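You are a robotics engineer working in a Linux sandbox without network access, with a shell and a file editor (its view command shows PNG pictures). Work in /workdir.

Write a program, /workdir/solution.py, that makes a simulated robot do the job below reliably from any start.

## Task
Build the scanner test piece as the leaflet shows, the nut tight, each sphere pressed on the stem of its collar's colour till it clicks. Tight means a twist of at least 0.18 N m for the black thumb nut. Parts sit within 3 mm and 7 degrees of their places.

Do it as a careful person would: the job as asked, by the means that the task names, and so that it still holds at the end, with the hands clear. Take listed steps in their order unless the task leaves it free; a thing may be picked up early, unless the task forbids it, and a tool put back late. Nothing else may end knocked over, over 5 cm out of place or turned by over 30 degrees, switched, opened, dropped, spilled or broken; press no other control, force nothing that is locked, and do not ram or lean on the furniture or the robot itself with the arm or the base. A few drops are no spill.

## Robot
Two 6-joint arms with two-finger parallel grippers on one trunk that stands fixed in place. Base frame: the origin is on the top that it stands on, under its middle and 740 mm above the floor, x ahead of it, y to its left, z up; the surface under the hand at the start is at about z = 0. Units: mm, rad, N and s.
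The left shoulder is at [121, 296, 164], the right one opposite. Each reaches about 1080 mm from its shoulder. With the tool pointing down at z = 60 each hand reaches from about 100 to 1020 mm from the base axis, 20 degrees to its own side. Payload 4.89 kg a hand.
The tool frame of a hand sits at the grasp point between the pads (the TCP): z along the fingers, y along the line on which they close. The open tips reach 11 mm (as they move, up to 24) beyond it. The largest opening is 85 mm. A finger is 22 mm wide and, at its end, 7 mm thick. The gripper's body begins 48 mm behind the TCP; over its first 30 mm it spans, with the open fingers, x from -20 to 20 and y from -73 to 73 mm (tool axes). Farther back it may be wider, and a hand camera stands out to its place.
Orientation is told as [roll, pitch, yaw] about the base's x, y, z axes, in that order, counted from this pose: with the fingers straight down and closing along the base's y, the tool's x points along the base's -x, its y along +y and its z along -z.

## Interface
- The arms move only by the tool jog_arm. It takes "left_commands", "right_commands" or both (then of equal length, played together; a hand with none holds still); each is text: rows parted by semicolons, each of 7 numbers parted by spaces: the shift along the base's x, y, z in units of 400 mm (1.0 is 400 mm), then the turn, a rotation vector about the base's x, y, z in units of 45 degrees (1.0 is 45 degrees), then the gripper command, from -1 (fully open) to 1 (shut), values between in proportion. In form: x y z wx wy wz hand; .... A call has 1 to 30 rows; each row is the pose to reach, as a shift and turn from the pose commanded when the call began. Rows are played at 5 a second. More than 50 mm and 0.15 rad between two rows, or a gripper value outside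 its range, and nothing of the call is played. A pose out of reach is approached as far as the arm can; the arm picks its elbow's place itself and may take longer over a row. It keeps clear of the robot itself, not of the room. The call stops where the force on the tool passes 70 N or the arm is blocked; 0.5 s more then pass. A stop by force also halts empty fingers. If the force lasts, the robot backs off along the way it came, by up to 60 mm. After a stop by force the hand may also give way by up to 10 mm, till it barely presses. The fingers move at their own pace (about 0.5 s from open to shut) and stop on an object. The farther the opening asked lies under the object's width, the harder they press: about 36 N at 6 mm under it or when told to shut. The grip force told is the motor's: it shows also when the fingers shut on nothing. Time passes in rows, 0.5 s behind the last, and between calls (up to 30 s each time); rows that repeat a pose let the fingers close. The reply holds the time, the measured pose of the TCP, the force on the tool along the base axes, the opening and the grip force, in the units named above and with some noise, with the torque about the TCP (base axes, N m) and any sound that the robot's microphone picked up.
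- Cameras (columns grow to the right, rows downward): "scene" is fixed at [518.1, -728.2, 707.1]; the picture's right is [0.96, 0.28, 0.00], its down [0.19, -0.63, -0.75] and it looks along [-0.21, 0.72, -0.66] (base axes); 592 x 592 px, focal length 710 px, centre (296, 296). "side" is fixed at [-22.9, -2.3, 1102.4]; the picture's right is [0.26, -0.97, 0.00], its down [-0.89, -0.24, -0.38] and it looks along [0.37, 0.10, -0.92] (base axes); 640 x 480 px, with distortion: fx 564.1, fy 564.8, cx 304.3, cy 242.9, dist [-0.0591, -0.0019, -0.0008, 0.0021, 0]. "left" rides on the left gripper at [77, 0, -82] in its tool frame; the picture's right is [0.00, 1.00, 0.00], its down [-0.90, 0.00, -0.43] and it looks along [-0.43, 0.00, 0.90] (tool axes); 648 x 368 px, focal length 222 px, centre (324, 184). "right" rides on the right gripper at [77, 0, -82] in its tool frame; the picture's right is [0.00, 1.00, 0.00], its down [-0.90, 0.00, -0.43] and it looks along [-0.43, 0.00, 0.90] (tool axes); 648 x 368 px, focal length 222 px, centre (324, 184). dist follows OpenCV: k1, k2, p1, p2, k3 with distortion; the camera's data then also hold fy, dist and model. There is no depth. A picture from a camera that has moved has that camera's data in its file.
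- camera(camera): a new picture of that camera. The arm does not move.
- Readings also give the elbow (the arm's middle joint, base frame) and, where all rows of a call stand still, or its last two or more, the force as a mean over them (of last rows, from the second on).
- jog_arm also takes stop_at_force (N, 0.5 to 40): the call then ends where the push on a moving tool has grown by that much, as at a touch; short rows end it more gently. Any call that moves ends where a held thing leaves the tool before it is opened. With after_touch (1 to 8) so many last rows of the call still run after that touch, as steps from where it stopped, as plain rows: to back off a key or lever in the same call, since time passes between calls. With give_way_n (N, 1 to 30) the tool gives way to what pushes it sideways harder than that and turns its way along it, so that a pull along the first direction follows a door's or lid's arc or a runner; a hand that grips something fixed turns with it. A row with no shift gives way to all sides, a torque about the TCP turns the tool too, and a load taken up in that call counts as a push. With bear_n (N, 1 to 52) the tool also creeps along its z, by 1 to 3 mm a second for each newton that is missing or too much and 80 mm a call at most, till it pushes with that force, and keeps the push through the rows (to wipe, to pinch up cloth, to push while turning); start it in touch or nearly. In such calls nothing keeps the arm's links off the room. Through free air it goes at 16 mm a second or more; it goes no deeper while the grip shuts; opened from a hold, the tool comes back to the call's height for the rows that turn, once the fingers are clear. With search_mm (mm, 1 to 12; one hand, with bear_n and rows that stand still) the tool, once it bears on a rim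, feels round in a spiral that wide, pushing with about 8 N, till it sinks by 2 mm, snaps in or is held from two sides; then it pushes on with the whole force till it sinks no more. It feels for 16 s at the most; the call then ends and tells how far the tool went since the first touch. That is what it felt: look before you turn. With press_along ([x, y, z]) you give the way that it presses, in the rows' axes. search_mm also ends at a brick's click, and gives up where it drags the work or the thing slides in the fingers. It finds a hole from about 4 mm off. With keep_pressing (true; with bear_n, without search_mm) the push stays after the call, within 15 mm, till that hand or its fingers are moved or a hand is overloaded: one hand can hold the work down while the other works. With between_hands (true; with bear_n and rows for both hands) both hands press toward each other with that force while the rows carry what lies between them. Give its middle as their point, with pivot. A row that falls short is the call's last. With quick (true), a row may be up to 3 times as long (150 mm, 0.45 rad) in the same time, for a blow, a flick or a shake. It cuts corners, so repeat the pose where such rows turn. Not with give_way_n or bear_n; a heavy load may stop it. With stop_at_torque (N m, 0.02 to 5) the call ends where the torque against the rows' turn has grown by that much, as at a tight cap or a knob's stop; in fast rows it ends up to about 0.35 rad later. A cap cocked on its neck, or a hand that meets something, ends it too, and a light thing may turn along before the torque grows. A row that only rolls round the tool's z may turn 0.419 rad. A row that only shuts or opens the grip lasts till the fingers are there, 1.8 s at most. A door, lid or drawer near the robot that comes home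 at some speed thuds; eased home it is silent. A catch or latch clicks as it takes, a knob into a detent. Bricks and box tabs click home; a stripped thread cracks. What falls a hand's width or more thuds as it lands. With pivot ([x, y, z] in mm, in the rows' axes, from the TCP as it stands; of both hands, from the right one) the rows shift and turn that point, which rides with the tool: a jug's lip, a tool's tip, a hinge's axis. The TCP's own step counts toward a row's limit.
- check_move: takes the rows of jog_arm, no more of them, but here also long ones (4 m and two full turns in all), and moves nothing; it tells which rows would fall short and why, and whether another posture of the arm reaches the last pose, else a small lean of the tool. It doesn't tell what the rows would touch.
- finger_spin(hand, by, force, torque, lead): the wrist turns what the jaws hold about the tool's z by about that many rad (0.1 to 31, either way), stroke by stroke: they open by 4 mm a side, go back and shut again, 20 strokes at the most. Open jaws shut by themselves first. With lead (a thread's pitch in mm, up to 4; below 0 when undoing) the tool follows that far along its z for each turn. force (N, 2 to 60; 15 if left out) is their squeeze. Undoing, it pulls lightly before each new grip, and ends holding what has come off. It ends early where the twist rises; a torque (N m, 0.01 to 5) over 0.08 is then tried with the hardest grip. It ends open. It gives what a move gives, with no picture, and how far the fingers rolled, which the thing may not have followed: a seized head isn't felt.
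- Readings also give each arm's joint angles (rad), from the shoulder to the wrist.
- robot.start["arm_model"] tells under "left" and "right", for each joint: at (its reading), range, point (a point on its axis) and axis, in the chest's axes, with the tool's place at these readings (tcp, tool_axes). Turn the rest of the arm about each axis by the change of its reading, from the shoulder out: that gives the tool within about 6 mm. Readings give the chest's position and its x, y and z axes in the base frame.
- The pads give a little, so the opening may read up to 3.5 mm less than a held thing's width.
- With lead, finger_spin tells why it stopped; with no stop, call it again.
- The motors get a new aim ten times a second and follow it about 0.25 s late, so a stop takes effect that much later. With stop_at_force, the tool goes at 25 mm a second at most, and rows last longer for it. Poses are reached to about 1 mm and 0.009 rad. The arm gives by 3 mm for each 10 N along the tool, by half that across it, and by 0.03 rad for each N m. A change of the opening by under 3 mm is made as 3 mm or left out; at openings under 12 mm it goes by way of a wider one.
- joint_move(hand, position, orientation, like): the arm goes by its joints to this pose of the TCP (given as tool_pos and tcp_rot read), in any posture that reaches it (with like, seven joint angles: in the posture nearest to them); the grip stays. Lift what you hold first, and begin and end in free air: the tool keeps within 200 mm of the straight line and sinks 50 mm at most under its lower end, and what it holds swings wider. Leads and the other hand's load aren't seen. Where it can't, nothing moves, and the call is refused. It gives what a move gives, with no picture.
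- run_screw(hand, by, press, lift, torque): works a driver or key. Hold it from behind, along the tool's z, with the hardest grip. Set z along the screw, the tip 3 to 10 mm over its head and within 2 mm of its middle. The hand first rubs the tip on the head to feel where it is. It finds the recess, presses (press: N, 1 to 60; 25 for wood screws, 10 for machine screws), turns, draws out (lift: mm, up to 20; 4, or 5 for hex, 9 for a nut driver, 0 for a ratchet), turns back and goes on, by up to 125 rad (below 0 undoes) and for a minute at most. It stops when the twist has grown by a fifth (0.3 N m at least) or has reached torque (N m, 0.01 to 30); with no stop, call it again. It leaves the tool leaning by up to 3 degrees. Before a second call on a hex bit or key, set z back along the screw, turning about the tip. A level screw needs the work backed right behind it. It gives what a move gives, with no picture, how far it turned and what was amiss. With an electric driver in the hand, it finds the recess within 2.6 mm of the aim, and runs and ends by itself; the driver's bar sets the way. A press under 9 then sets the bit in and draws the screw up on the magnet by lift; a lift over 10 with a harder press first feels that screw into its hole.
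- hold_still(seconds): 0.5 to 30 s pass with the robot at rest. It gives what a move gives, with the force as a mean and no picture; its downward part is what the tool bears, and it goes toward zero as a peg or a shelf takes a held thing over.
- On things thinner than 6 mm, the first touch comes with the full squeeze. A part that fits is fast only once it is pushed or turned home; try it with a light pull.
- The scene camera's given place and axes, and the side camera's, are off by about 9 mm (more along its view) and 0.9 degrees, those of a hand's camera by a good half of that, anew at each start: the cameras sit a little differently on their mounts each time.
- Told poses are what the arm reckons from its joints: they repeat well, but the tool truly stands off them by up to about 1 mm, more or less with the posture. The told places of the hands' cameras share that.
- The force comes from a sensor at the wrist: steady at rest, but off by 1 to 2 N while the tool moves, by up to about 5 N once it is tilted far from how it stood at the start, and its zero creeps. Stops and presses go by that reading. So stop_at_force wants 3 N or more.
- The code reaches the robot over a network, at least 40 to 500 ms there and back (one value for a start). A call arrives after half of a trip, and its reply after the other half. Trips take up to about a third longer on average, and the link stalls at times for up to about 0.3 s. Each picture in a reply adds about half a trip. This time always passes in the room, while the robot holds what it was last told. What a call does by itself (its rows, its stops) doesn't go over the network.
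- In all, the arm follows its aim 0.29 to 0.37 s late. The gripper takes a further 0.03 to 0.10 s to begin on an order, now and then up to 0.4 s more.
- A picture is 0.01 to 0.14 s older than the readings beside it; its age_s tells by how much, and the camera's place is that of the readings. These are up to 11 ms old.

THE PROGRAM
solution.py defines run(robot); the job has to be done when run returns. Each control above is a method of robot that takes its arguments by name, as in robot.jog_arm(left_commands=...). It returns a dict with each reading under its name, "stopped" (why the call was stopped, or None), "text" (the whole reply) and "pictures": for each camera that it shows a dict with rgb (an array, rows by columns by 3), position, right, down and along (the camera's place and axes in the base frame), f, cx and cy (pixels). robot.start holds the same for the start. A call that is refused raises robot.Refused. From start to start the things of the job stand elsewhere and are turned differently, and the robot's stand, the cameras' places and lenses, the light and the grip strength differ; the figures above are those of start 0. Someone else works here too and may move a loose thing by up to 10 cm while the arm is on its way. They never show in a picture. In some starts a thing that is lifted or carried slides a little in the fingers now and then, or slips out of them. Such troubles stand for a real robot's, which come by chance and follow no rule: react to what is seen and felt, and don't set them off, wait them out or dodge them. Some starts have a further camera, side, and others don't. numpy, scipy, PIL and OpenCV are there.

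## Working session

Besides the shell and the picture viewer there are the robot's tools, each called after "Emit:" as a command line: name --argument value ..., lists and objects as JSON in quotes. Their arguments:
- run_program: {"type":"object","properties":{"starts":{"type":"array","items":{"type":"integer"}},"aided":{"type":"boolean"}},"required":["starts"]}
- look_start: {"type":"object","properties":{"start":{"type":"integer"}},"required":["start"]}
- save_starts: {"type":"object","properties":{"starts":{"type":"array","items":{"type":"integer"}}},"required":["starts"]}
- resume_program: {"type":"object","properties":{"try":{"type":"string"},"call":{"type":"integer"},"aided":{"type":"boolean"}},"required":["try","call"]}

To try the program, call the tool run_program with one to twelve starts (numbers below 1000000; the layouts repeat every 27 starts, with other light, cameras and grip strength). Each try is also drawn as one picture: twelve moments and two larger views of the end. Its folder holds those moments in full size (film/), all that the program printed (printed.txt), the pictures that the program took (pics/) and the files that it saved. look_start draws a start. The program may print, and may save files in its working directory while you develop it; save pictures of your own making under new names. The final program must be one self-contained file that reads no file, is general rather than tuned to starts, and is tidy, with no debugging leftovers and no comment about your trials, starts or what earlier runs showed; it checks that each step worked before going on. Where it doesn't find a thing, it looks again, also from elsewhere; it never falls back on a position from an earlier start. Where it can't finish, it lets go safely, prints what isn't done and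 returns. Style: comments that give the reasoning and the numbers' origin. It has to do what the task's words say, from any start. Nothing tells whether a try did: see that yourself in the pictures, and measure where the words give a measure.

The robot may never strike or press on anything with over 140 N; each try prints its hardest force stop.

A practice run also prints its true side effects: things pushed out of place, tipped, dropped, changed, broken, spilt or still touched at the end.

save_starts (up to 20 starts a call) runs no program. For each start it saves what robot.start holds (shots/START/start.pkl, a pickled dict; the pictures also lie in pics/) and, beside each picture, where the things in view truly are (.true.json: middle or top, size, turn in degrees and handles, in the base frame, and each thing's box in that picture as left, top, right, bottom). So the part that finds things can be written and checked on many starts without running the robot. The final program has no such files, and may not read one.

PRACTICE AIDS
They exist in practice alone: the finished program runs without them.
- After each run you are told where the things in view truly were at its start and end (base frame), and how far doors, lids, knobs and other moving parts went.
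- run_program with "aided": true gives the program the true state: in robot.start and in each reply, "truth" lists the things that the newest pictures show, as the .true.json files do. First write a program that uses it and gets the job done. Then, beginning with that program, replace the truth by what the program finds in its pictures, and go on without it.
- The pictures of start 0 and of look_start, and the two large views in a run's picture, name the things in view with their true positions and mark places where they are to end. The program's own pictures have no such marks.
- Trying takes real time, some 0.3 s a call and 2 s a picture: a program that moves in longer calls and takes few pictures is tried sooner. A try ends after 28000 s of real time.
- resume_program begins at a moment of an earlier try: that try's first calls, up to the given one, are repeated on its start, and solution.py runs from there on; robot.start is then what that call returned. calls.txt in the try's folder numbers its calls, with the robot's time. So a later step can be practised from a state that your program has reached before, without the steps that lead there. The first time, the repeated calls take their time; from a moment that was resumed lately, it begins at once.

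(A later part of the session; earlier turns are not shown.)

```bash
cd /workdir && cat src/60_job.py
```

```text
# ------------------------------------------------------- moving and looking

SIDES = {'left': 1, 'right': -1}
PARK = (340, 430, 300)        # where the left hand waits; the right one mirrors it
PARK_AHEAD = (530, 290, 300)  # or here, to let the other hand reach in close to this arm's foot
# Where the left camera surveys from, as x, y, z, yaw and pitch; the right one mirrors it.
# They show the base from all round and at several rolls, as the calibration needs.
SURVEY = [(330, 400, 290, 0, 0), (330, 350, 280, 45, 0), (330, 130, 290, 0, 0), (330, -20, 270, -90, 0),
          (280, 60, 270, 90, 10), (210, 170, 290, 0, 25), (250, 390, 290, 0, 25), (400, 350, 280, -45, 25)]
SEARCH_SPOTS = flat_grid((150, 320, 480), (-480, -300, -110, 110, 300, 480), 15).reshape(-1, 3)
# The least likeness of a true part; look-alikes stay about a fifth under it.
LIKE = {'plate': 0.52, 'nut': 0.4, 'cone': 0.45, 'stem': 0.4, 'sphere': 0.3}
FAINT = 0.6   # this share of it will do where the part is expected, or is yet to be seen close up


class Scene:
    """The things on the table, and how the hands go and look for them."""

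    def __init__(self, robot):
        self.robot = robot
        self.arms = {hand: Arm(robot, hand) for hand in SIDES}
        self.room = Room(self.arms)
        self.base, self.parts = make_base(), make_parts()
        self.boards = [make_board(False), make_board(True)]

    @property
    def things(self):
        return [thing for thing in self.room.things if thing.pose is not None]

    @property
    def placed_parts(self):
        return [part for part in self.parts if part.pose is not None]

    def park(self, arm, spot=PARK):
        pose = frame(DOWN, np.multiply(spot, (1, SIDES[arm.hand], 1)))
        if length(arm.aim[:3, 3] - pose[:3, 3]) > 10:
            self.room.go(arm, pose)

    def take_turn(self, arm):
        """Only one arm works at a time; the other waits out of its way."""
        self.park(self.room.other(arm))
        return arm

    def arms_for(self, place):
        """The arm on that side first."""
        return sorted(self.arms.values(), key=lambda arm: -SIDES[arm.hand] * place[1])

    def snap(self, arm):
        if arm.load:
            arm.load[0].pose = arm.tool @ arm.load[1]
        picture = self.robot.camera(camera=arm.hand)['pictures'][arm.hand]
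        return View(arm, picture, links(arm.hand, arm.joints)[1][:5] + self.room.other(arm).rods() + TRUNK)

    def look(self, target, back=85, arm=None, **wishes):
        """A picture of the target from the best place that this arm, or either, gets to."""
        for arm in [arm] if arm else self.arms_for(target):
            for pose in itertools.islice(lookouts(self.room, self.take_turn(arm), target, back, **wishes), 3):
                with contextlib.suppress(Trouble):
                    self.room.go(arm, pose)
                    return self.snap(arm)
        raise Trouble('no place to look from')

    def close_ups(self, part):
        views, axis = [], part.pose[:3, 2] if part.kind in ('stem', 'sphere') else None
        for _ in range(2):
            views.append(self.look(part.place, earlier=views, axis=axis, skip=(part,)))
        return views

    def mind_unseen(self):
        """Keeps the arms above any part whose place is not known."""
        heights = [BOARD_TOP + np.ptp(part.skin[:, 2]) + 8 for part in self.parts if part.pose is None]
        self.room.unseen = Thing('unseen', [Block(250, 700, 0, max(heights), at=(450, 0))], np.eye(4)) if heights else None

    def survey(self):
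        """Calibrates both hand cameras, and finds the room and all that is in it."""
        # Till they are seen, the walls and the leaflet are taken to be as near as they can be.
        leaflet = make_leaflet(360)
        leaflet.pose = shift(425 * X) @ LEAFLET_LEAN
        self.room.walls, self.room.things = np.array([645.0, 580.0]), [leaflet]
        self.mind_unseen()
        for arm in self.arms.values():
            arm.line(shift(max(320 - arm.aim[2, 3], 0) * Z) @ arm.aim, in_air=True)
        views = []
        for hand, side in SIDES.items():
            arm = self.take_turn(self.arms[hand])
            for x, y, z, yaw, pitch in SURVEY:
                rotation = turn(np.radians(side * yaw) * Z) @ turn(np.radians(pitch) * Y) @ DOWN
                self.room.go(arm, frame(rotation, (x, side * y, z) - rotation @ CAMERA[:3, 3]), 85)
                views.append(self.snap(arm))
            arm.cast = colour_cast(views[-len(SURVEY):])
        for view in views:
            view.develop()
        rough = find_base(views)
        for arm in self.arms.values():
            self.base.pose = calibrate([view for view in views if view.arm is arm], rough)
        self.room.walls, leaflet = find_walls(views), make_leaflet()
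        leaflet.pose = find_leaflet(views, self.room.walls[0])
        for board, side in zip(self.boards, (-1, 1)):
            board.pose = find_board(board, views, side)
        self.room.things = [self.base, leaflet, *self.boards, *self.parts]
        for part in self.parts:
            part.last_seen = self.boards[part.kind in ('stem', 'sphere')].place
            self.recognise(part, views, LIKE[part.kind])
        for part in self.parts:
            if part.pose is None:
                self.inspect(part, views)
        self.mind_unseen()

    def recognise(self, part, views, least, rejected=()):
        """Tries the spots that hint at the part, and takes the best if it is alike enough."""
        part.pose, matches = None, []
        known = [thing for thing in self.things if thing not in (self.base, *self.boards)]
        for spot in clues(part, views, self.base, known)[:8]:
            score, pose = match(part, spot, views, self.base, self.things)
            # One close look may have been aimed badly, but hardly two.
            if sum(length(apply(pose, part.middle) - place) < 25 for place in rejected) < 2:
                matches.append((score, pose))
                if score > 1.15 * LIKE[part.kind]:
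                    break
        if matches:
            score, pose = max(matches, key=lambda pair: pair[0])
            part.last_seen, part.pose = apply(pose, part.middle), pose if score > least else None
        note('recognise', part.name, np.round([m[0] for m in matches], 2), part.pose is not None and where(part))  #dev

    def inspect(self, part, older=()):
        """Measures the part's pose in two close-ups, and returns them.

        If it is not where it was, it is looked for: there first, then farther and farther off.
        """
        views, rejected, doubtful = [], [], [(0.75 * LIKE[part.kind], None, None)]
        near = (part.last_seen if part.pose is None else part.place) * (1, 1, 0) + 15 * Z
        spots = [near, near, near, *sorted(SEARCH_SPOTS, key=lambda spot: length(spot - near))]
        while spots and len(rejected) < 10:
            if part.pose is None and (views or older):
                self.recognise(part, [*older, *views], FAINT * LIKE[part.kind], rejected)
            self.mind_unseen()
            if part.pose is None:
                older = ()   # they may show it where it no longer is
                with contextlib.suppress(Trouble):
                    # A sphere that stands on its collar shows its colour only from the side.
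                    axis = Z if part.kind == 'sphere' and len(spots) % 2 else None
                    views.append(self.look(spots.pop(0), 150, earlier=views[-1:], axis=axis))
                continue
            close, part.last_seen = self.close_ups(part), part.place
            pose = fit(part, part.pose, close, others=self.things)
            score, part.pose = max((likeness(part, pose, close, self.things)[0], pose),
                                   match(part, apply(part.pose, part.marked.middle), close, self.base, self.things),
                                   key=lambda pair: pair[0])
            note('inspect', part.name, score, where(part), part.place - part.last_seen); keep('inspect', part, close)  #dev
            if score > LIKE[part.kind]:
                part.pose = rested(part, part.pose)
                return close
            rejected.append(part.last_seen)
            doubtful.append((score, part.pose, close))
            views, part.pose = views + close, None
        # With nothing better anywhere, a near miss is the part in a poor light.
        _, part.pose, close = max(doubtful, key=lambda entry: entry[0])
        self.mind_unseen()
        if close is None:
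            raise Trouble(f'the {part.name} was not found')
        return close

    def base_from(self, view, guess=None):
        """The base's pose in this picture, if enough dots show. The base and its load are noted there."""
        seen = base_in(view, self.base.pose if guess is None else guess, self.placed_parts)
        if seen is not None:
            pose = level(*seen[:2, 3], 0, yaw_of(seen))
            for part in self.parts:
                if part.seated:
                    part.pose = pose @ inverse(self.base.pose) @ part.pose
            self.base.pose = pose
        return seen

    def locate_base(self, arm):
        """Looks at the base from above, and for it if it has been moved."""
        views = []
        for _ in range(4):
            views.append(self.look(self.base.place, 150, arm, earlier=views, skip=(self.base, *self.parts)))
            if self.base_from(views[-1]) is not None:
                return
            if len(views) > 1 and self.base_from(views[-1], find_base(views)) is not None:
                self.base_from(views[-1])
                return
        raise Trouble('the base was not found')


# ----------------------------------------------------------------- the job

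THREAD_PITCH, THREAD_LENGTH = 1.25, 7.5   # M8; the nut drops on the stud to this far over its seat
NUT_TWIST = 0.28                          # N m; half as much again as is asked for
SEATED = 3.5    # mm from the seat; the errors of picture and arm stay under it, and a rim is twice as high
ATTEMPTS = 12   # for each part


class Job(Scene):
    """Takes each part from where it lies to its seat."""

    def holder(self):
        return next((arm for arm in self.arms.values() if arm.load), None)

    def stem_for(self, sphere):
        return next(part for part in self.parts if part.kind == 'stem' and part.colour == sphere.colour)

    def free_arms(self, part, spots):
        """The arms in turn, each with the other one out of its way."""
        for spot, arm in itertools.product(spots, self.arms_for(part.place)):
            try:
                self.park(self.room.other(arm), spot)
            except Trouble:
                continue
            yield arm

    def plan_grasp(self, part):
        """The arm and its hold; failing one that can seat the part, one that can bring it into the open."""
        for goal, spots in ((self.base.pose @ part.seat, [PARK]), (None, [PARK, PARK_AHEAD])):
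            for arm in self.free_arms(part, spots):
                _, held, tool, opening = choose_hold(self.room, arm, part, goal)
                if held is not None:
                    return arm, held, tool, opening
        self.shove(part)
        raise Trouble(f'the {part.name} had to be pushed into the open')

    def shove(self, part):
        """Pushes a part that no fingers can get round."""
        for arm in self.free_arms(part, [PARK, PARK_AHEAD]):
            tool, move = choose_push(self.room, arm, part)
            if tool is not None:
                part.shunned.append(tool)
                self.room.go(arm, tool @ shift(-APPROACH * Z), 0)
                if self.reach(arm, tool):
                    arm.line(shift(move) @ tool, step=3, stop_at_force=5)   # slowly, or it would roll on
                    arm.line(shift(-4 * unit(move)) @ arm.tool)
                    part.pose = shift((arm.tool[:3, 3] - tool[:3, 3]) * (1, 1, 0) - 4 * unit(move)) @ part.pose
                    note('shoved', part.name, arm.tool[:3, 3] - tool[:3, 3], arm.force)  #dev
                self.let_go(arm, 0)
                return
        raise Trouble(f'no hand can get at the {part.name}')

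    def fetch(self, part, views):
        """Takes the part that these close-ups show in a hand."""
        arm, held, tool, opening = self.plan_grasp(part)
        part.shunned.append(tool)   # should it come to another try, that is made otherwise
        self.room.go(arm, tool @ shift(-APPROACH * Z), opening)
        # The last picture counts most: it shares the arm's error with the grasp.
        view, grasp = self.snap(arm), inverse(part.pose) @ tool
        pose = fit(part, part.pose, views + [view], others=self.things, reaches=(2, 1.2, 1))
        pose = fit(part, pose, [view], (0.6, 0.6, 0.6, 0, 0, 0), others=self.things, reaches=(1.5, 1))
        score = likeness(part, pose, [view], self.things)[0]
        note('pregrasp', part.name, score, apply(pose, part.middle) - part.place, np.degrees(angle(pose[:3, 2], part.pose[:3, 2]))); keep('pregrasp', part, [view], pose)  #dev
        if score < FAINT * LIKE[part.kind]:
            raise Trouble(f'the {part.name} is no longer where it was')
        part.pose, tool = pose, pose @ grasp
        # Fingers that shut with a tip on top of something would wedge the hand against it.
        if self.reach(arm, tool) and self.shows(self.snap(arm), part) > FAINT * min(LIKE[part.kind], score):
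            arm.play([arm.tool if arm.force[2] > 3 else arm.aim] * 4, 0)
        note('shut', arm.gap, arm.tool[:3, 3] - tool[:3, 3], arm.force)  #dev
        if arm.opening or not arm.grips(part):
            self.let_go(arm, opening)
            raise Trouble(f'the fingers missed the {part.name}')
        # The fingers centre it between them, whatever the picture said.
        arm.load = part, shift((inverse(arm.tool) @ tool)[:3, 3] * (1, 0, 1)) @ held
        arm.taken_at, part.fast = tool, False
        if not self.reach(arm, shift(LIFT * Z) @ arm.aim, 12) and arm.grips(part):
            self.let_go(arm, opening)
            raise Trouble(f'the {part.name} is stuck')

    def shows(self, view, part):
        """The part's likeness where it is thought to be, give or take a mm."""
        pose = fit(part, part.pose, [view], (0.6, 0.6, 0.6, 0, 0, 0), others=self.things, reaches=(1.5, 1))
        note('shows', part.name, likeness(part, pose, [view], self.things)[0], apply(pose, part.middle) - part.place); keep('shows', part, [view], pose)  #dev
        return likeness(part, pose, [view], self.things)[0]

    @staticmethod
    def reach(arm, pose, force=6):
        """Straight to a pose, stopping at a touch; whether it got there. A brush may stop it once."""
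        for _ in range(2):
            arm.line(pose, step=5, stop_at_force=force)
            if length(arm.tool[:3, 3] - pose[:3, 3]) < 2.5:
                return True
        return False

    @staticmethod
    def let_go(arm, opening):
        arm.play([arm.tool])   # takes the strain off first, or the hand would spring
        arm.fingers(opening)
        arm.load = None
        arm.line(arm.aim @ shift(-APPROACH * Z), step=15, rest=1)

    def set_aside(self, arm):
        """Puts the held part down in the open, if it can be so that a hand can then take it to its seat."""
        part, held = arm.load
        self.park(arm)
        places = list(itertools.islice(resting_places(self.room, self.take_turn(arm)), 12))
        if not places:
            raise Trouble(f'there is no room to put the {part.name} down')

        def handy(place):
            part.pose = place[0] @ held
            return any(choose_hold(self.room, other, part, self.base.pose @ part.seat)[1] is not None
                       for other in self.arms_for(part.place))

        tool, opening = next(filter(handy, places), places[0])
        self.room.go(arm, shift(LIFT * Z) @ tool)
        arm.line(shift(-4 * Z) @ tool, step=3, stop_at_force=4)
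        part.pose = arm.tool @ held
        note('aside', part.name, where(part), arm.tool[:3, 3] - tool[:3, 3])  #dev
        self.let_go(arm, opening)

    def measure_load(self, view):
        """Fits the held part's pose in the fingers; returns how far it has slid or pivoted there."""
        arm, (part, held) = view.arm, view.arm.load
        was = part.pose
        anchor = view.tool @ shift(apply(held, part.grip_point))
        # Flat pads leave a ball free to roll any way, all else only about their line.
        loose = 0.1 if part.kind == 'sphere' else 0.01
        # It slides down between the pads: as they stand now, as they stood when they took it, or in between.
        downs = -unit(along(view.tool[2, :3], arm.taken_at[2, :3], 0.35) * (1, 0, 1)) @ view.tool[:3, :3].T
        slides = (downs[:, None] * np.arange(3, 22, 1.5)[:, None]).reshape(-1, 3)
        slide = shift(slides[np.argmax(likeness(part, was, [view], offsets=slides))])
        poses = [fit(part, move @ was, [view], (1, 0.5, 1, loose, 0.05, loose), move @ anchor, reaches=(3, 2, 1.2, 1, 1))
                 for move in (np.eye(4), slide)]
        # Along the line of sight, a wrong place may look up to a third better than the true one.
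        scores = [likeness(part, pose, [view])[0] for pose in poses]
        score, part.pose = max(scores), poses[int(scores[1] > 1.4 * scores[0])]
        change = inverse(anchor) @ part.pose @ inverse(was) @ anchor  #dev
        note('in hand', part.name, score, change[:3, 3], np.degrees(turn_vector(change[:3, :3])), np.array(scores)); keep('hand', part, [view])  #dev
        if score < FAINT * LIKE[part.kind]:
            raise Awkward(f'the {part.name} could not be made out in the fingers')
        arm.load = part, inverse(view.tool) @ part.pose
        return length(apply(part.pose, part.skin) - apply(was, part.skin)).max()

    def seat_from(self, view, part):
        """The seat as this picture has it, or None where it shows too little."""
        base = self.base_from(view)
        if part.kind != 'sphere':
            return None if base is None else base @ part.seat
        # A stem leans a little in its socket, so a sphere is aimed at the stem itself.
        stem = self.stem_for(part)
        upright = (self.base.pose if base is None else base) @ stem.seat
        pose = fit(stem, upright, [view], (0.4, 0.4, 0.2, 0.012, 0.012, 0), upright, self.things, (3, 2, 1.2, 1))
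        score, seat = likeness(stem, pose, [view], self.things)[0], inverse(stem.seat) @ part.seat
        note('stem', base is not None, score, (pose @ seat - upright @ seat)[:3, 3]); keep('stem', stem, [view], pose)  #dev
        return pose @ seat if score > FAINT * LIKE['stem'] else None

    def hover(self, arm):
        """Brings the held part over its seat; returns the tool's pose with it seated, and the opening."""
        part, located = arm.load[0], False
        rise = part.entry + HOVER
        for _ in range(5):
            seat = self.base.pose @ part.seat
            _, tool, opening = Stances(self.room, arm, part, spun(part, seat), arm.load[1], rise).best()
            if tool is None or not arm.grips(part):
                break
            self.room.go(arm, shift(rise * Z) @ tool)
            view = self.snap(arm)
            if self.measure_load(view) > 5:
                continue   # the hand has to stand otherwise
            pose, seen = part.pose, self.seat_from(view, part)
            if seen is None and located and part.kind == 'sphere':
                self.stem_for(part).seated = False
                raise Trouble(f'the stem for the {part.name} was not seen in its socket')
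            if seen is not None or located:
                return aligned(part, pose, seat if seen is None else seen) @ inverse(arm.load[1]), opening
            self.locate_base(arm)
            located = True
        raise Awkward(f'the {part.name} cannot be set in as it is held')

    def deliver(self, arm):
        """Carries the held part to its seat, sets it in and lets go."""
        part, snaps = arm.load[0], arm.snaps
        tool, opening = self.hover(arm)
        part.shunned.append(tool)
        play = shift((THREAD_LENGTH if part.kind == 'nut' else 0) * Z)
        arm.line(shift((part.entry + 4) * Z) @ tool, step=10)
        # A stem or the cone that is half way in drops the rest, so an unseen slide does no harm.
        over, leeway = self.lower(arm, play @ tool), part.entry / 2 if part.kind in ('stem', 'cone') else SEATED
        if over > leeway:
            # It bears on a rim: let the hand feel round for the hole.
            arm.play([arm.aim] * 2, bear_n=8, search_mm=4, press_along=[0, 0, -1])
            note('search', arm.tool[:3, 3] - tool[:3, 3], arm.force)  #dev
            over = self.lower(arm, play @ tool)
        if not -SEATED < over <= leeway and arm.snaps == snaps:
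            arm.line(shift((tool[2, 3] + part.entry + HOVER - arm.aim[2, 3]) * Z) @ arm.aim, step=10)
            raise Awkward(f'the {part.name} did not go on')
        if part.kind == 'sphere':
            # With more force than this, the ball slides in the fingers.
            part.fast = arm.snaps > snaps or self.press(arm, (16, 24))
        part.pose = play @ aligned(part, part.pose, self.base.pose @ part.seat)
        self.let_go(arm, opening)
        self.confirm(part, [self.snap(arm)])
        part.shunned.clear()

    @staticmethod
    def lower(arm, tool):
        """Lowers the hand till it bears on something; returns how far that is over this pose."""
        for force in (5, 5, 7, 9):
            arm.line(shift((tool[2, 3] - 2 * SEATED - arm.aim[2, 3]) * Z) @ arm.aim, step=2, stop_at_force=force)
            note('lower', force, arm.tool[:3, 3] - tool[:3, 3], arm.force)  #dev
            if not arm.grips(arm.load[0]):
                raise Awkward(f'the {arm.load[0].name} came out of the fingers')
            over = arm.tool[2, 3] - tool[2, 3]
            if over < (2.5 if force == 5 else SEATED):
                break
            arm.play([arm.tool])   # goes along with a chamfer's push to the side
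        return over

    @staticmethod
    def press(arm, forces):
        """Pushes straight down, harder and harder; whether a snap was heard."""
        snaps = arm.snaps
        for force in forces:
            # The arm gives 0.3 mm for each N; 3 mm more are for the snap and for slack.
            arm.line(shift(-(0.3 * force + 3) * Z) @ arm.tool, step=1, rest=1, stop_at_force=force)
            note('press', force, arm.tool[:3, 3], arm.force, arm.snaps - snaps)  #dev
            if arm.snaps > snaps:
                return True
        return False

    def on_seat(self, part, pose):
        """Whether this pose is the part's seat; a nut that is not yet tight may be anywhere on its thread."""
        local = inverse(self.base.pose @ part.seat) @ pose
        offset = apply(local, part.middle) - part.middle
        if part.kind == 'nut' and not part.fast:
            offset[2] -= np.clip(offset[2], 0, THREAD_LENGTH)
        return length(offset) < SEATED and tilt_of(local) < np.radians(10 if part.kind == 'sphere' else 7)

    def sits(self, part, views, share):
        """Whether the pictures show the part on its seat, with this share of its usual likeness."""
        pose = fit(part, part.pose, views, (1.5, 1.5, 2, 0.1, 0.1, 0.1), others=self.things, reaches=(4, 3, 2, 1.2))
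        score = likeness(part, pose, views, self.things)[0]
        note('set', part.name, len(views), score, apply(pose, part.middle) - part.place, np.degrees(tilt_of(pose))); keep('set', part, views, pose)  #dev
        return score > share * LIKE[part.kind] and self.on_seat(part, pose)

    def confirm(self, part, views):
        """Checks a part in these pictures, and in close-ups if they leave a doubt."""
        part.seated = self.sits(part, views, 0.85) or self.sits(part, self.close_ups(part), FAINT)
        if not part.seated:
            raise Trouble(f'the {part.name} is not on its seat')

    def stand_over(self, part, beyond_tips, opening=None):
        """Brings a hand upright over a seated part; returns the arm, its pose to work from, and the opening."""
        depth = tip_reach(part.width if opening is None else opening) + beyond_tips
        held = frame(DOWN, depth * Z) @ shift(-part.grip_point)
        for arm in sorted(self.arms.values(), key=lambda arm: length(arm.tool[:3, 3] - part.place)):
            stances = Stances(self.room, self.take_turn(arm), part, spun(part, part.pose), held, 0)
            stances.cost += np.nan_to_num(abs(stances.joints[:, 5]))   # leaves the wrist room for its strokes
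            _, tool, wide = stances.best()
            if tool is not None:
                grasp = inverse(part.pose) @ tool
                self.room.go(arm, tool @ shift(-APPROACH * Z), wide if opening is None else opening)
                if self.base_from(self.snap(arm)) is None:
                    self.locate_base(arm)
                    self.room.go(arm, part.pose @ grasp @ shift(-APPROACH * Z))
                return arm, part.pose @ grasp, arm.opening
        raise Trouble(f'no hand can stand over the {part.name}')

    def tighten(self, nut):
        """Spins the nut down its stud till the twist rises to what is asked."""
        arm, tool, opening = self.stand_over(nut, -9)
        home = (self.base.pose @ nut.seat @ inverse(nut.pose) @ tool)[2, 3]   # the tool's height with the nut down
        if self.reach(arm, tool):
            # The hand follows the thread down, so a nut that only spins ends this too.
            for _ in range(8):
                reply = arm.call(self.robot.finger_spin, hand=arm.hand, by=31, lead=THREAD_PITCH, torque=NUT_TWIST)
                note('spin', reply['stopped'], reply['fingers rolled'], arm.tool[:3, 3] - tool[:3, 3], arm.force)  #dev
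                nut.fast = 'torque asked for' in (reply['stopped'] or '')
                if reply['stopped'] or arm.tool[2, 3] < home - 3:
                    break
            arm.aim = arm.tool.copy()
            nut.pose = shift((0 if nut.fast else max(arm.tool[2, 3] - home, 0)) * Z) @ self.base.pose @ nut.seat
        self.let_go(arm, opening)
        self.confirm(nut, [self.snap(arm)])
        if not nut.fast:
            raise Trouble('the nut is not tight yet')

    def push_home(self, sphere):
        """Presses on top of the ball with the shut fingertips."""
        arm, tool, _ = self.stand_over(sphere, sphere.width / 2, 0)
        arm.line(shift(-3 * Z) @ tool, step=3, stop_at_force=5)
        sphere.fast = self.press(arm, (18, 26, 36))   # push fits take 30 N at the most
        self.let_go(arm, 0)
        self.confirm(sphere, [self.snap(arm)])
        if not sphere.fast:
            raise Trouble(f'the {sphere.name} did not click')

    def work_on(self, part):
        """Takes a part through its steps, from wherever it was left."""
        if not part.seated and not self.holder():
            views = self.inspect(part)
            part.seated = self.on_seat(part, part.pose)
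            if not part.seated:
                self.fetch(part, views)
        if not part.seated:
            self.deliver(self.holder())
        if not part.done:
            (self.tighten if part.kind == 'nut' else self.push_home)(part)

    def review(self):
        """Looks the finished piece over from three sides."""
        views = []
        for _ in range(3):
            views.append(self.look(self.base.place + 40 * Z, 150, earlier=views, skip=(self.base, *self.parts)))
            self.base_from(views[-1])
        for part in self.parts:
            if part.kind != 'plate':   # the nut holds the plates, and hides much of them
                self.confirm(part, views)

    def empty_hand(self, unless=None):
        """Puts down what a hand holds, but for this part; notes a part that has slipped out."""
        arm = self.holder()
        if arm and arm.gap < 3:
            part = arm.load[0]
            print(f'The {part.name} slipped out of the fingers.')
            part.last_seen, part.pose, arm.load = arm.tool[:3, 3], None, None
        elif arm and arm.load[0] is not unless:
            self.set_aside(arm)

    def build(self):
        """Works on the first part that is not done, till there is none; a trouble only makes it look again."""
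        attempts, awkward = collections.Counter(), False
        while True:
            part = next((part for part in self.parts if not part.done), None)
            attempts[part] += 1
            if attempts[part] > ATTEMPTS:
                raise Trouble(f'the {part.name} could not be fitted' if part else 'the piece could not be looked over')
            try:
                self.empty_hand(None if awkward else part)
                awkward = False
                if part is None:
                    return self.review()
                self.work_on(part)
            except Trouble as trouble:
                print(f'Once more: {trouble}.')
                note('TROUBLE', trouble)  #dev
                awkward = awkward or isinstance(trouble, Awkward)

    def stand_clear(self):
        """Puts down what is still held, and takes both hands away."""
        with contextlib.suppress(Trouble):
            self.empty_hand()
        for arm in sorted(self.arms.values(), key=lambda arm: arm.tool[2, 3]):
            with contextlib.suppress(Trouble):
                self.park(arm)


def run(robot):
    robot = _Logged(robot)  #dev
    job = Job(robot)
    try:
        job.survey()
        job.build()
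    except Trouble as trouble:
        print(f'Stopped: {trouble}.')
    job.stand_clear()
    undone = [part.name for part in job.parts if not part.done]
    print(f'Not done: {", ".join(undone)}.' if undone else 'The test piece is built.')
```

```bash
cd /workdir && cat src/10_shapes.py src/15_kit.py
```

```text
"""Builds the scanner test piece: step plates, thumb nut, cone, stems, spheres.

The hand cameras are calibrated on the white dots of the base, and every part
is found by fitting its known shape to the edges in several pictures. A planner
with a model of both arms and the room then picks a grip that suits the part's
place as well as its seat; a part that lies too awkwardly for that is first
carried or pushed into the open. Each part is measured again in the fingers just
before it is set in, and looked at when the hand has let go and at the end.

Units are mm, rad and N. A pose is a 4 x 4 matrix in the robot's base frame.
"""
import collections
import contextlib
import functools
import itertools
import re

import cv2
import numpy as np
from scipy.optimize import least_squares
from scipy.spatial.transform import Rotation


class Trouble(Exception):
    """A step did not work; whoever catches this may look and try again."""


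class Awkward(Trouble):
    """A part is held so that it has to be put down and taken anew."""


# ------------------------------------------------------------------- poses

X, Y, Z = np.eye(3)
DOWN = np.diag([-1.0, 1.0, -1.0])   # tool axes at roll, pitch and yaw 0


def turn(vector):
    return Rotation.from_rotvec(np.array(vector, float)).as_matrix()


def turn_vector(matrix):
    return Rotation.from_matrix(matrix).as_rotvec()


def frame(rotation=np.eye(3), place=(0, 0, 0)):
    """One pose, or a stack of them where either argument is a stack."""
    rotation, place = np.asarray(rotation, float), np.asarray(place, float)
    pose = np.zeros(np.broadcast_shapes(rotation.shape[:-2], place.shape[:-1]) + (4, 4))
    pose[..., :3, :3], pose[..., :3, 3], pose[..., 3, 3] = rotation, place, 1
    return pose


def shift(vector):
    return frame(place=vector)


def level(x, y, z=0.0, yaw=0.0):
    return frame(turn(yaw * Z), (x, y, z))


def inverse(pose):
    return np.linalg.inv(pose)


def apply(pose, points):
    return np.asarray(points, float) @ pose[:3, :3].T + pose[:3, 3]


def carried(poses, points):
    """The points at each pose of a stack."""
    return points @ poses[:, :3, :3].transpose(0, 2, 1) + poses[:, None, :3, 3]


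def length(vectors):
    return np.sqrt(np.einsum('...i,...i', vectors, vectors))


def unit(vectors):
    return vectors / np.maximum(length(vectors), 1e-9)[..., None]


def angle(a, b):
    return np.arccos(np.clip(np.sum(unit(a) * unit(b), -1), -1, 1))


def swing(a, b):
    """The shortest turn that takes direction a to direction b."""
    axis = np.cross(a, b)
    if length(axis) < 1e-6:
        axis = np.cross(a, X if abs(a[0]) < 0.9 else Y)
    return turn(unit(axis) * angle(a, b))


def around(count):
    """So many level unit vectors, evenly spread."""
    a = np.arange(count) * 2 * np.pi / count
    return np.c_[np.cos(a), np.sin(a), 0 * a]


def yaw_of(pose):
    return np.arctan2(pose[1, 0], pose[0, 0])


def tilt_of(pose):
    return angle(pose[..., :3, 2], Z)


def along(a, b, step):
    """Points from a to b, at most one step apart."""
    a, b = np.array(a, float), np.array(b, float)
    return np.linspace(a, b, int(np.ceil(length(np.atleast_1d(b - a)) / step)) + 1)


# ------------------------------------------------------------------ shapes
# A thing is a union of convex pieces. A piece tells the signed distance of
# points from it, and the edges that it shows to an eye: points, the edge's
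# direction there, and whether the point lies on the piece's outline.

class Round:
    """A cylinder or cut cone that stands along z."""

    def __init__(self, radius, low, high, colour=None, top_radius=None, at=(0, 0)):
        self.r0, self.r1 = radius, radius if top_radius is None else top_radius
        self.low, self.high, self.colour = low, high, colour
        self.foot = np.array([*at, 0.0])
        self.middle = self.foot + Z * (low + high) / 2
        self.reach = np.hypot(max(self.r0, self.r1), (high - low) / 2)
        self.slope = (self.r0 - self.r1) / (high - low)

    def distance(self, p):
        out = np.hypot(p[:, 0] - self.foot[0], p[:, 1] - self.foot[1])
        side = (out - self.r0 + self.slope * (np.clip(p[:, 2], self.low, self.high) - self.low))
        side /= np.hypot(1, self.slope)
        end = np.maximum(self.low - p[:, 2], p[:, 2] - self.high)
        return (np.hypot(np.maximum(side, 0), np.maximum(end, 0))
                + np.minimum(np.maximum(side, end), 0))

    def skin(self):
        ring = around(12)
        return np.vstack([self.foot + r * ring + z * Z for r, z in
                          along((self.r0, self.low), (self.r1, self.high), 9)])

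    def edges(self, eye):
        eye = eye - self.foot
        points, ways, outline = [], [], []
        for r, z, sign in ((self.r0, self.low, -1), (self.r1, self.high, 1)):
            ring = around(int(np.clip(2.5 * r, 10, 36)))
            rim = r * ring + z * Z
            side_seen = np.sum((eye - rim) * (ring + self.slope * Z), 1) > 0
            end_seen = sign * (eye[2] - z) > 0
            seen = side_seen | end_seen
            points.append(rim[seen])
            ways.append(np.cross(Z, ring[seen]))
            outline.append((side_seen != end_seen)[seen])
        cosine = (self.r0 - self.slope * (eye[2] - self.low)) / max(length(eye[:2]), 1e-6)
        if abs(cosine) < 1:
            for a in np.arctan2(eye[1], eye[0]) + np.arccos(cosine) * np.array([-1, 1]):
                out = np.array([np.cos(a), np.sin(a), 0])
                line = along(self.r0 * out + self.low * Z, self.r1 * out + self.high * Z, 2.2)
                points.append(line[1:-1])
                ways.append(np.tile(unit(line[-1] - line[0]), (len(line) - 2, 1)))
                outline.append(np.ones(len(line) - 2, bool))
        return np.vstack(points) + self.foot, np.vstack(ways), np.concatenate(outline)


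class Ball:
    def __init__(self, radius, height, colour=None):
        self.reach, self.middle, self.colour = radius, height * Z, colour

    def distance(self, p):
        return length(p - self.middle) - self.reach

    def skin(self):
        corners = np.array([c for c in itertools.product((-1, 0, 1), repeat=3) if any(c)])
        return self.middle + self.reach * unit(corners)

    def edges(self, eye):
        way, sine = unit(eye - self.middle), min(self.reach / length(eye - self.middle), 0.99)
        ring = around(40) @ swing(Z, way).T
        rim = self.middle + self.reach * (sine * way + np.sqrt(1 - sine ** 2) * ring)
        return rim, np.cross(way, ring), np.ones(len(rim), bool)


class Block:
    def __init__(self, half_x, half_y, low, high, colour=None, at=(0, 0)):
        self.half = np.array([half_x, half_y, (high - low) / 2])
        self.middle = np.array([*at, (low + high) / 2])
        self.reach, self.colour = length(self.half), colour

    def distance(self, p):
        out = np.abs(p - self.middle) - self.half
        return length(np.maximum(out, 0)) + np.minimum(out.max(1), 0)

    def skin(self):
        corners = np.array([c for c in itertools.product((-1, 0, 1), repeat=3) if any(c)])
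        return self.middle + corners * self.half

    def edges(self, eye):
        eye = eye - self.middle
        points, ways, outline = [np.zeros((0, 3))], [np.zeros((0, 3))], [np.zeros(0, bool)]
        for (i, j, k), a, b in itertools.product(((0, 1, 2), (1, 2, 0), (2, 0, 1)), (-1, 1), (-1, 1)):
            first, second = a * eye[j] > self.half[j], b * eye[k] > self.half[k]
            if first or second:
                count = int(np.clip(self.half[i] / 1.6, 2, 14))
                line = np.empty((count, 3))
                line[:, i] = self.half[i] * ((2 * np.arange(count) + 1) / count - 1)
                line[:, j], line[:, k] = a * self.half[j], b * self.half[k]
                points.append(line)
                ways.append(np.tile(np.eye(3)[i], (count, 1)))
                outline.append(np.full(count, first != second))
        return np.vstack(points) + self.middle, np.vstack(ways), np.concatenate(outline)


class Hole:
    """The rim of a round or square hole in a face that looks up (+1) or down (-1)."""
    colour, reach = None, -np.inf

    def __init__(self, radius, height, facing=1, square=False):
        self.middle, self.facing, out = height * Z, facing, around(16)
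        self.rim, self.ways = radius * out + self.middle, np.cross(Z, out)
        if square:
            out = np.repeat(around(4), 4, 0)
            self.ways = np.cross(Z, out)
            self.rim = radius * (out + np.tile((-0.66, -0.22, 0.22, 0.66), 4)[:, None] * self.ways) + self.middle

    def skin(self):
        return np.zeros((0, 3))

    def edges(self, eye):
        count = 16 if self.facing * unit(eye - self.middle)[2] > 0.3 else 0
        return self.rim[:count], self.ways[:count], np.ones(count, bool)


class Thing:
    """Pieces at a pose; the pose is None while the thing's place is not known."""
    colour = None

    def __init__(self, name, pieces, pose=None):
        self.name, self.pieces, self.pose = name, pieces, pose
        self.skin = np.vstack([piece.skin() for piece in pieces])
        self.middle = (self.skin.min(0) + self.skin.max(0)) / 2
        self.reach = length(self.skin - self.middle).max() + 1

    @property
    def place(self):
        return apply(self.pose, self.middle)

    def local_distance(self, points, horizon=40.0):
        """Signed distance of points in the thing's own frame, up to the horizon."""
        result = np.full(len(points), horizon)
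        for piece in self.pieces:
            near = np.flatnonzero(length(points - piece.middle) < piece.reach + horizon)
            if len(near):
                result[near] = np.minimum(result[near], piece.distance(points[near]))
        return result

    def distance(self, points, horizon=40.0):
        result = np.full(len(points), horizon)
        near = np.flatnonzero(length(points - self.place) < self.reach + horizon)
        if len(near):
            result[near] = self.local_distance(apply(inverse(self.pose), points[near]), horizon)
        return result


# ----------------------------------------------------------------- the kit
# Sizes were measured in calibrated close-ups and by touch. Each part's frame
# has its origin in the middle of its underside, and z up as it is to be built.

OTHER, TABLE, LIGHT, DARK, RED, ORANGE, YELLOW, GREEN, BLUE, HIDDEN = range(10)

BASE_TOP, BOARD_TOP = 23.0, 8.0
DOTS = np.c_[[(-112, 4), (-70, -48), (-66, 62), (-20, 57), (10, 20), (22, 65), (66, 55), (70, -50),
              (108, -6)], np.full(9, BASE_TOP + 0.3)]
POST, PIN = (-35.0, 0.0), (48.0, 0.0)
POST_TOP, STUD_TOP, PIN_TOP, SOCKET_TOP = 53.0, 69.0, 34.0, 40.5
# For each colour: its socket on the base, the stem's length, the sphere's radius.
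COLOURS = {'red': (RED, (105, -55), 54, 12.5), 'yellow': (YELLOW, (-105, -55), 72, 15.0),
           'green': (GREEN, (105, 55), 90, 17.5), 'blue': (BLUE, (-105, 55), 108, 20.0)}
STEM_FOOT, STEM_PIN = 18.2, 7.3
LEAFLET_LEAN = frame(turn(np.radians(30) * Y))


def make_base():
    pieces = [Block(130, 80, 0, BASE_TOP), Block(6, 6, BASE_TOP, POST_TOP, at=POST),
              Round(4, POST_TOP, STUD_TOP, at=POST), Round(6, BASE_TOP, PIN_TOP, at=PIN)]
    return Thing('base', pieces + [Round(10.5, BASE_TOP, SOCKET_TOP, at=at) for _, at, _, _ in COLOURS.values()])


def make_fittings(base_pose):
    """What is coloured on the base: the brass pin and the rings round the sockets."""
    rings = [Round(15, BASE_TOP, BASE_TOP + 6, at=at) for _, at, _, _ in COLOURS.values()]
    return Thing('fittings', make_base().pieces[1:] + rings, base_pose)


def make_board(with_holders):
    pieces = [Block(130, 115, 0, BOARD_TOP)]
    if with_holders:
        pieces += [Round(10, BOARD_TOP, 24, at=(85, y)) for y in (-81, -27, 27, 81)]
        pieces += [Round(14, BOARD_TOP, 11, at=(x, y)) for x in (-80, 5) for y in (-45, 45)]
    return Thing('board', pieces)


def make_leaflet(half_width=210):
    """The leaflet and its prop, as a slab that leans back from the middle of its front edge."""
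    return Thing('leaflet', [Block(85, half_width, 0, 306, at=(85, 0))])


class Part(Thing):
    """A loose part of the test piece.

    seat: its pose on the base; entry: how far above that it meets what takes it;
    width and grip_height: the highest place at which the pads can hold it.
    """

    def __init__(self, name, kind, pieces, colour, seat, entry, width, grip_height):
        super().__init__(name, pieces)
        self.kind, self.colour, self.seat, self.entry = kind, colour, level(*seat), entry
        self.width, self.grip_point = width, grip_height * Z
        self.marked = next((piece for piece in pieces if piece.colour == colour), pieces[0])
        self.seated = self.fast = False   # it was seen on its seat; it was felt tight, or heard to click
        self.last_seen = None
        self.shunned = []                 # tool poses that did not work with it

    @property
    def done(self):
        return self.seated and (self.fast or self.kind not in ('nut', 'sphere'))


def make_parts():
    """The parts in the leaflet's order; within a step the low ones first, to keep the hand clear."""
    parts = []
    for k, (size, width) in enumerate((('large', 56), ('medium', 44), ('small', 32))):
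        z = BASE_TOP + 10 * k
        parts.append(Part(f'{size} step plate', 'plate', [Block(width / 2, width / 2, 0, 10), Hole(6.3, 10, square=True)],
                          None, (*POST, z), STUD_TOP - z, width, 10))
    parts.append(Part('thumb nut', 'nut', [Round(13.8, 4.5, 17, DARK), Round(7.5, 0, 4.5, DARK), Hole(4.2, 17)],
                      DARK, (*POST, POST_TOP), STUD_TOP - POST_TOP, 28, 17))
    parts.append(Part('cone', 'cone', [Round(20.2, 0, 14, ORANGE), Round(20.2, 14, 45, ORANGE, top_radius=4.5)],
                      ORANGE, (*PIN, BASE_TOP), PIN_TOP - BASE_TOP, 40, 13))
    for name, (colour, at, tall, _) in COLOURS.items():
        pieces = [Round(7.2, STEM_FOOT, tall - STEM_PIN, colour), Round(4.7, 0, STEM_FOOT),
                  Round(2.6, tall - STEM_PIN, tall - 0.5)]
        parts.append(Part(f'{name} stem', 'stem', pieces, colour, (*at, BASE_TOP),
                          SOCKET_TOP - BASE_TOP, 15, tall - 21))
    for name, (colour, at, tall, radius) in COLOURS.items():
        pieces = [Ball(radius, 7.7 + radius), Round(9, 0, 9.5, colour)]
        parts.append(Part(f'{name} sphere', 'sphere', pieces, colour, (*at, BASE_TOP + tall - STEM_PIN),
                          STEM_PIN, 2 * radius, 7.7 + radius))
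    return parts
```

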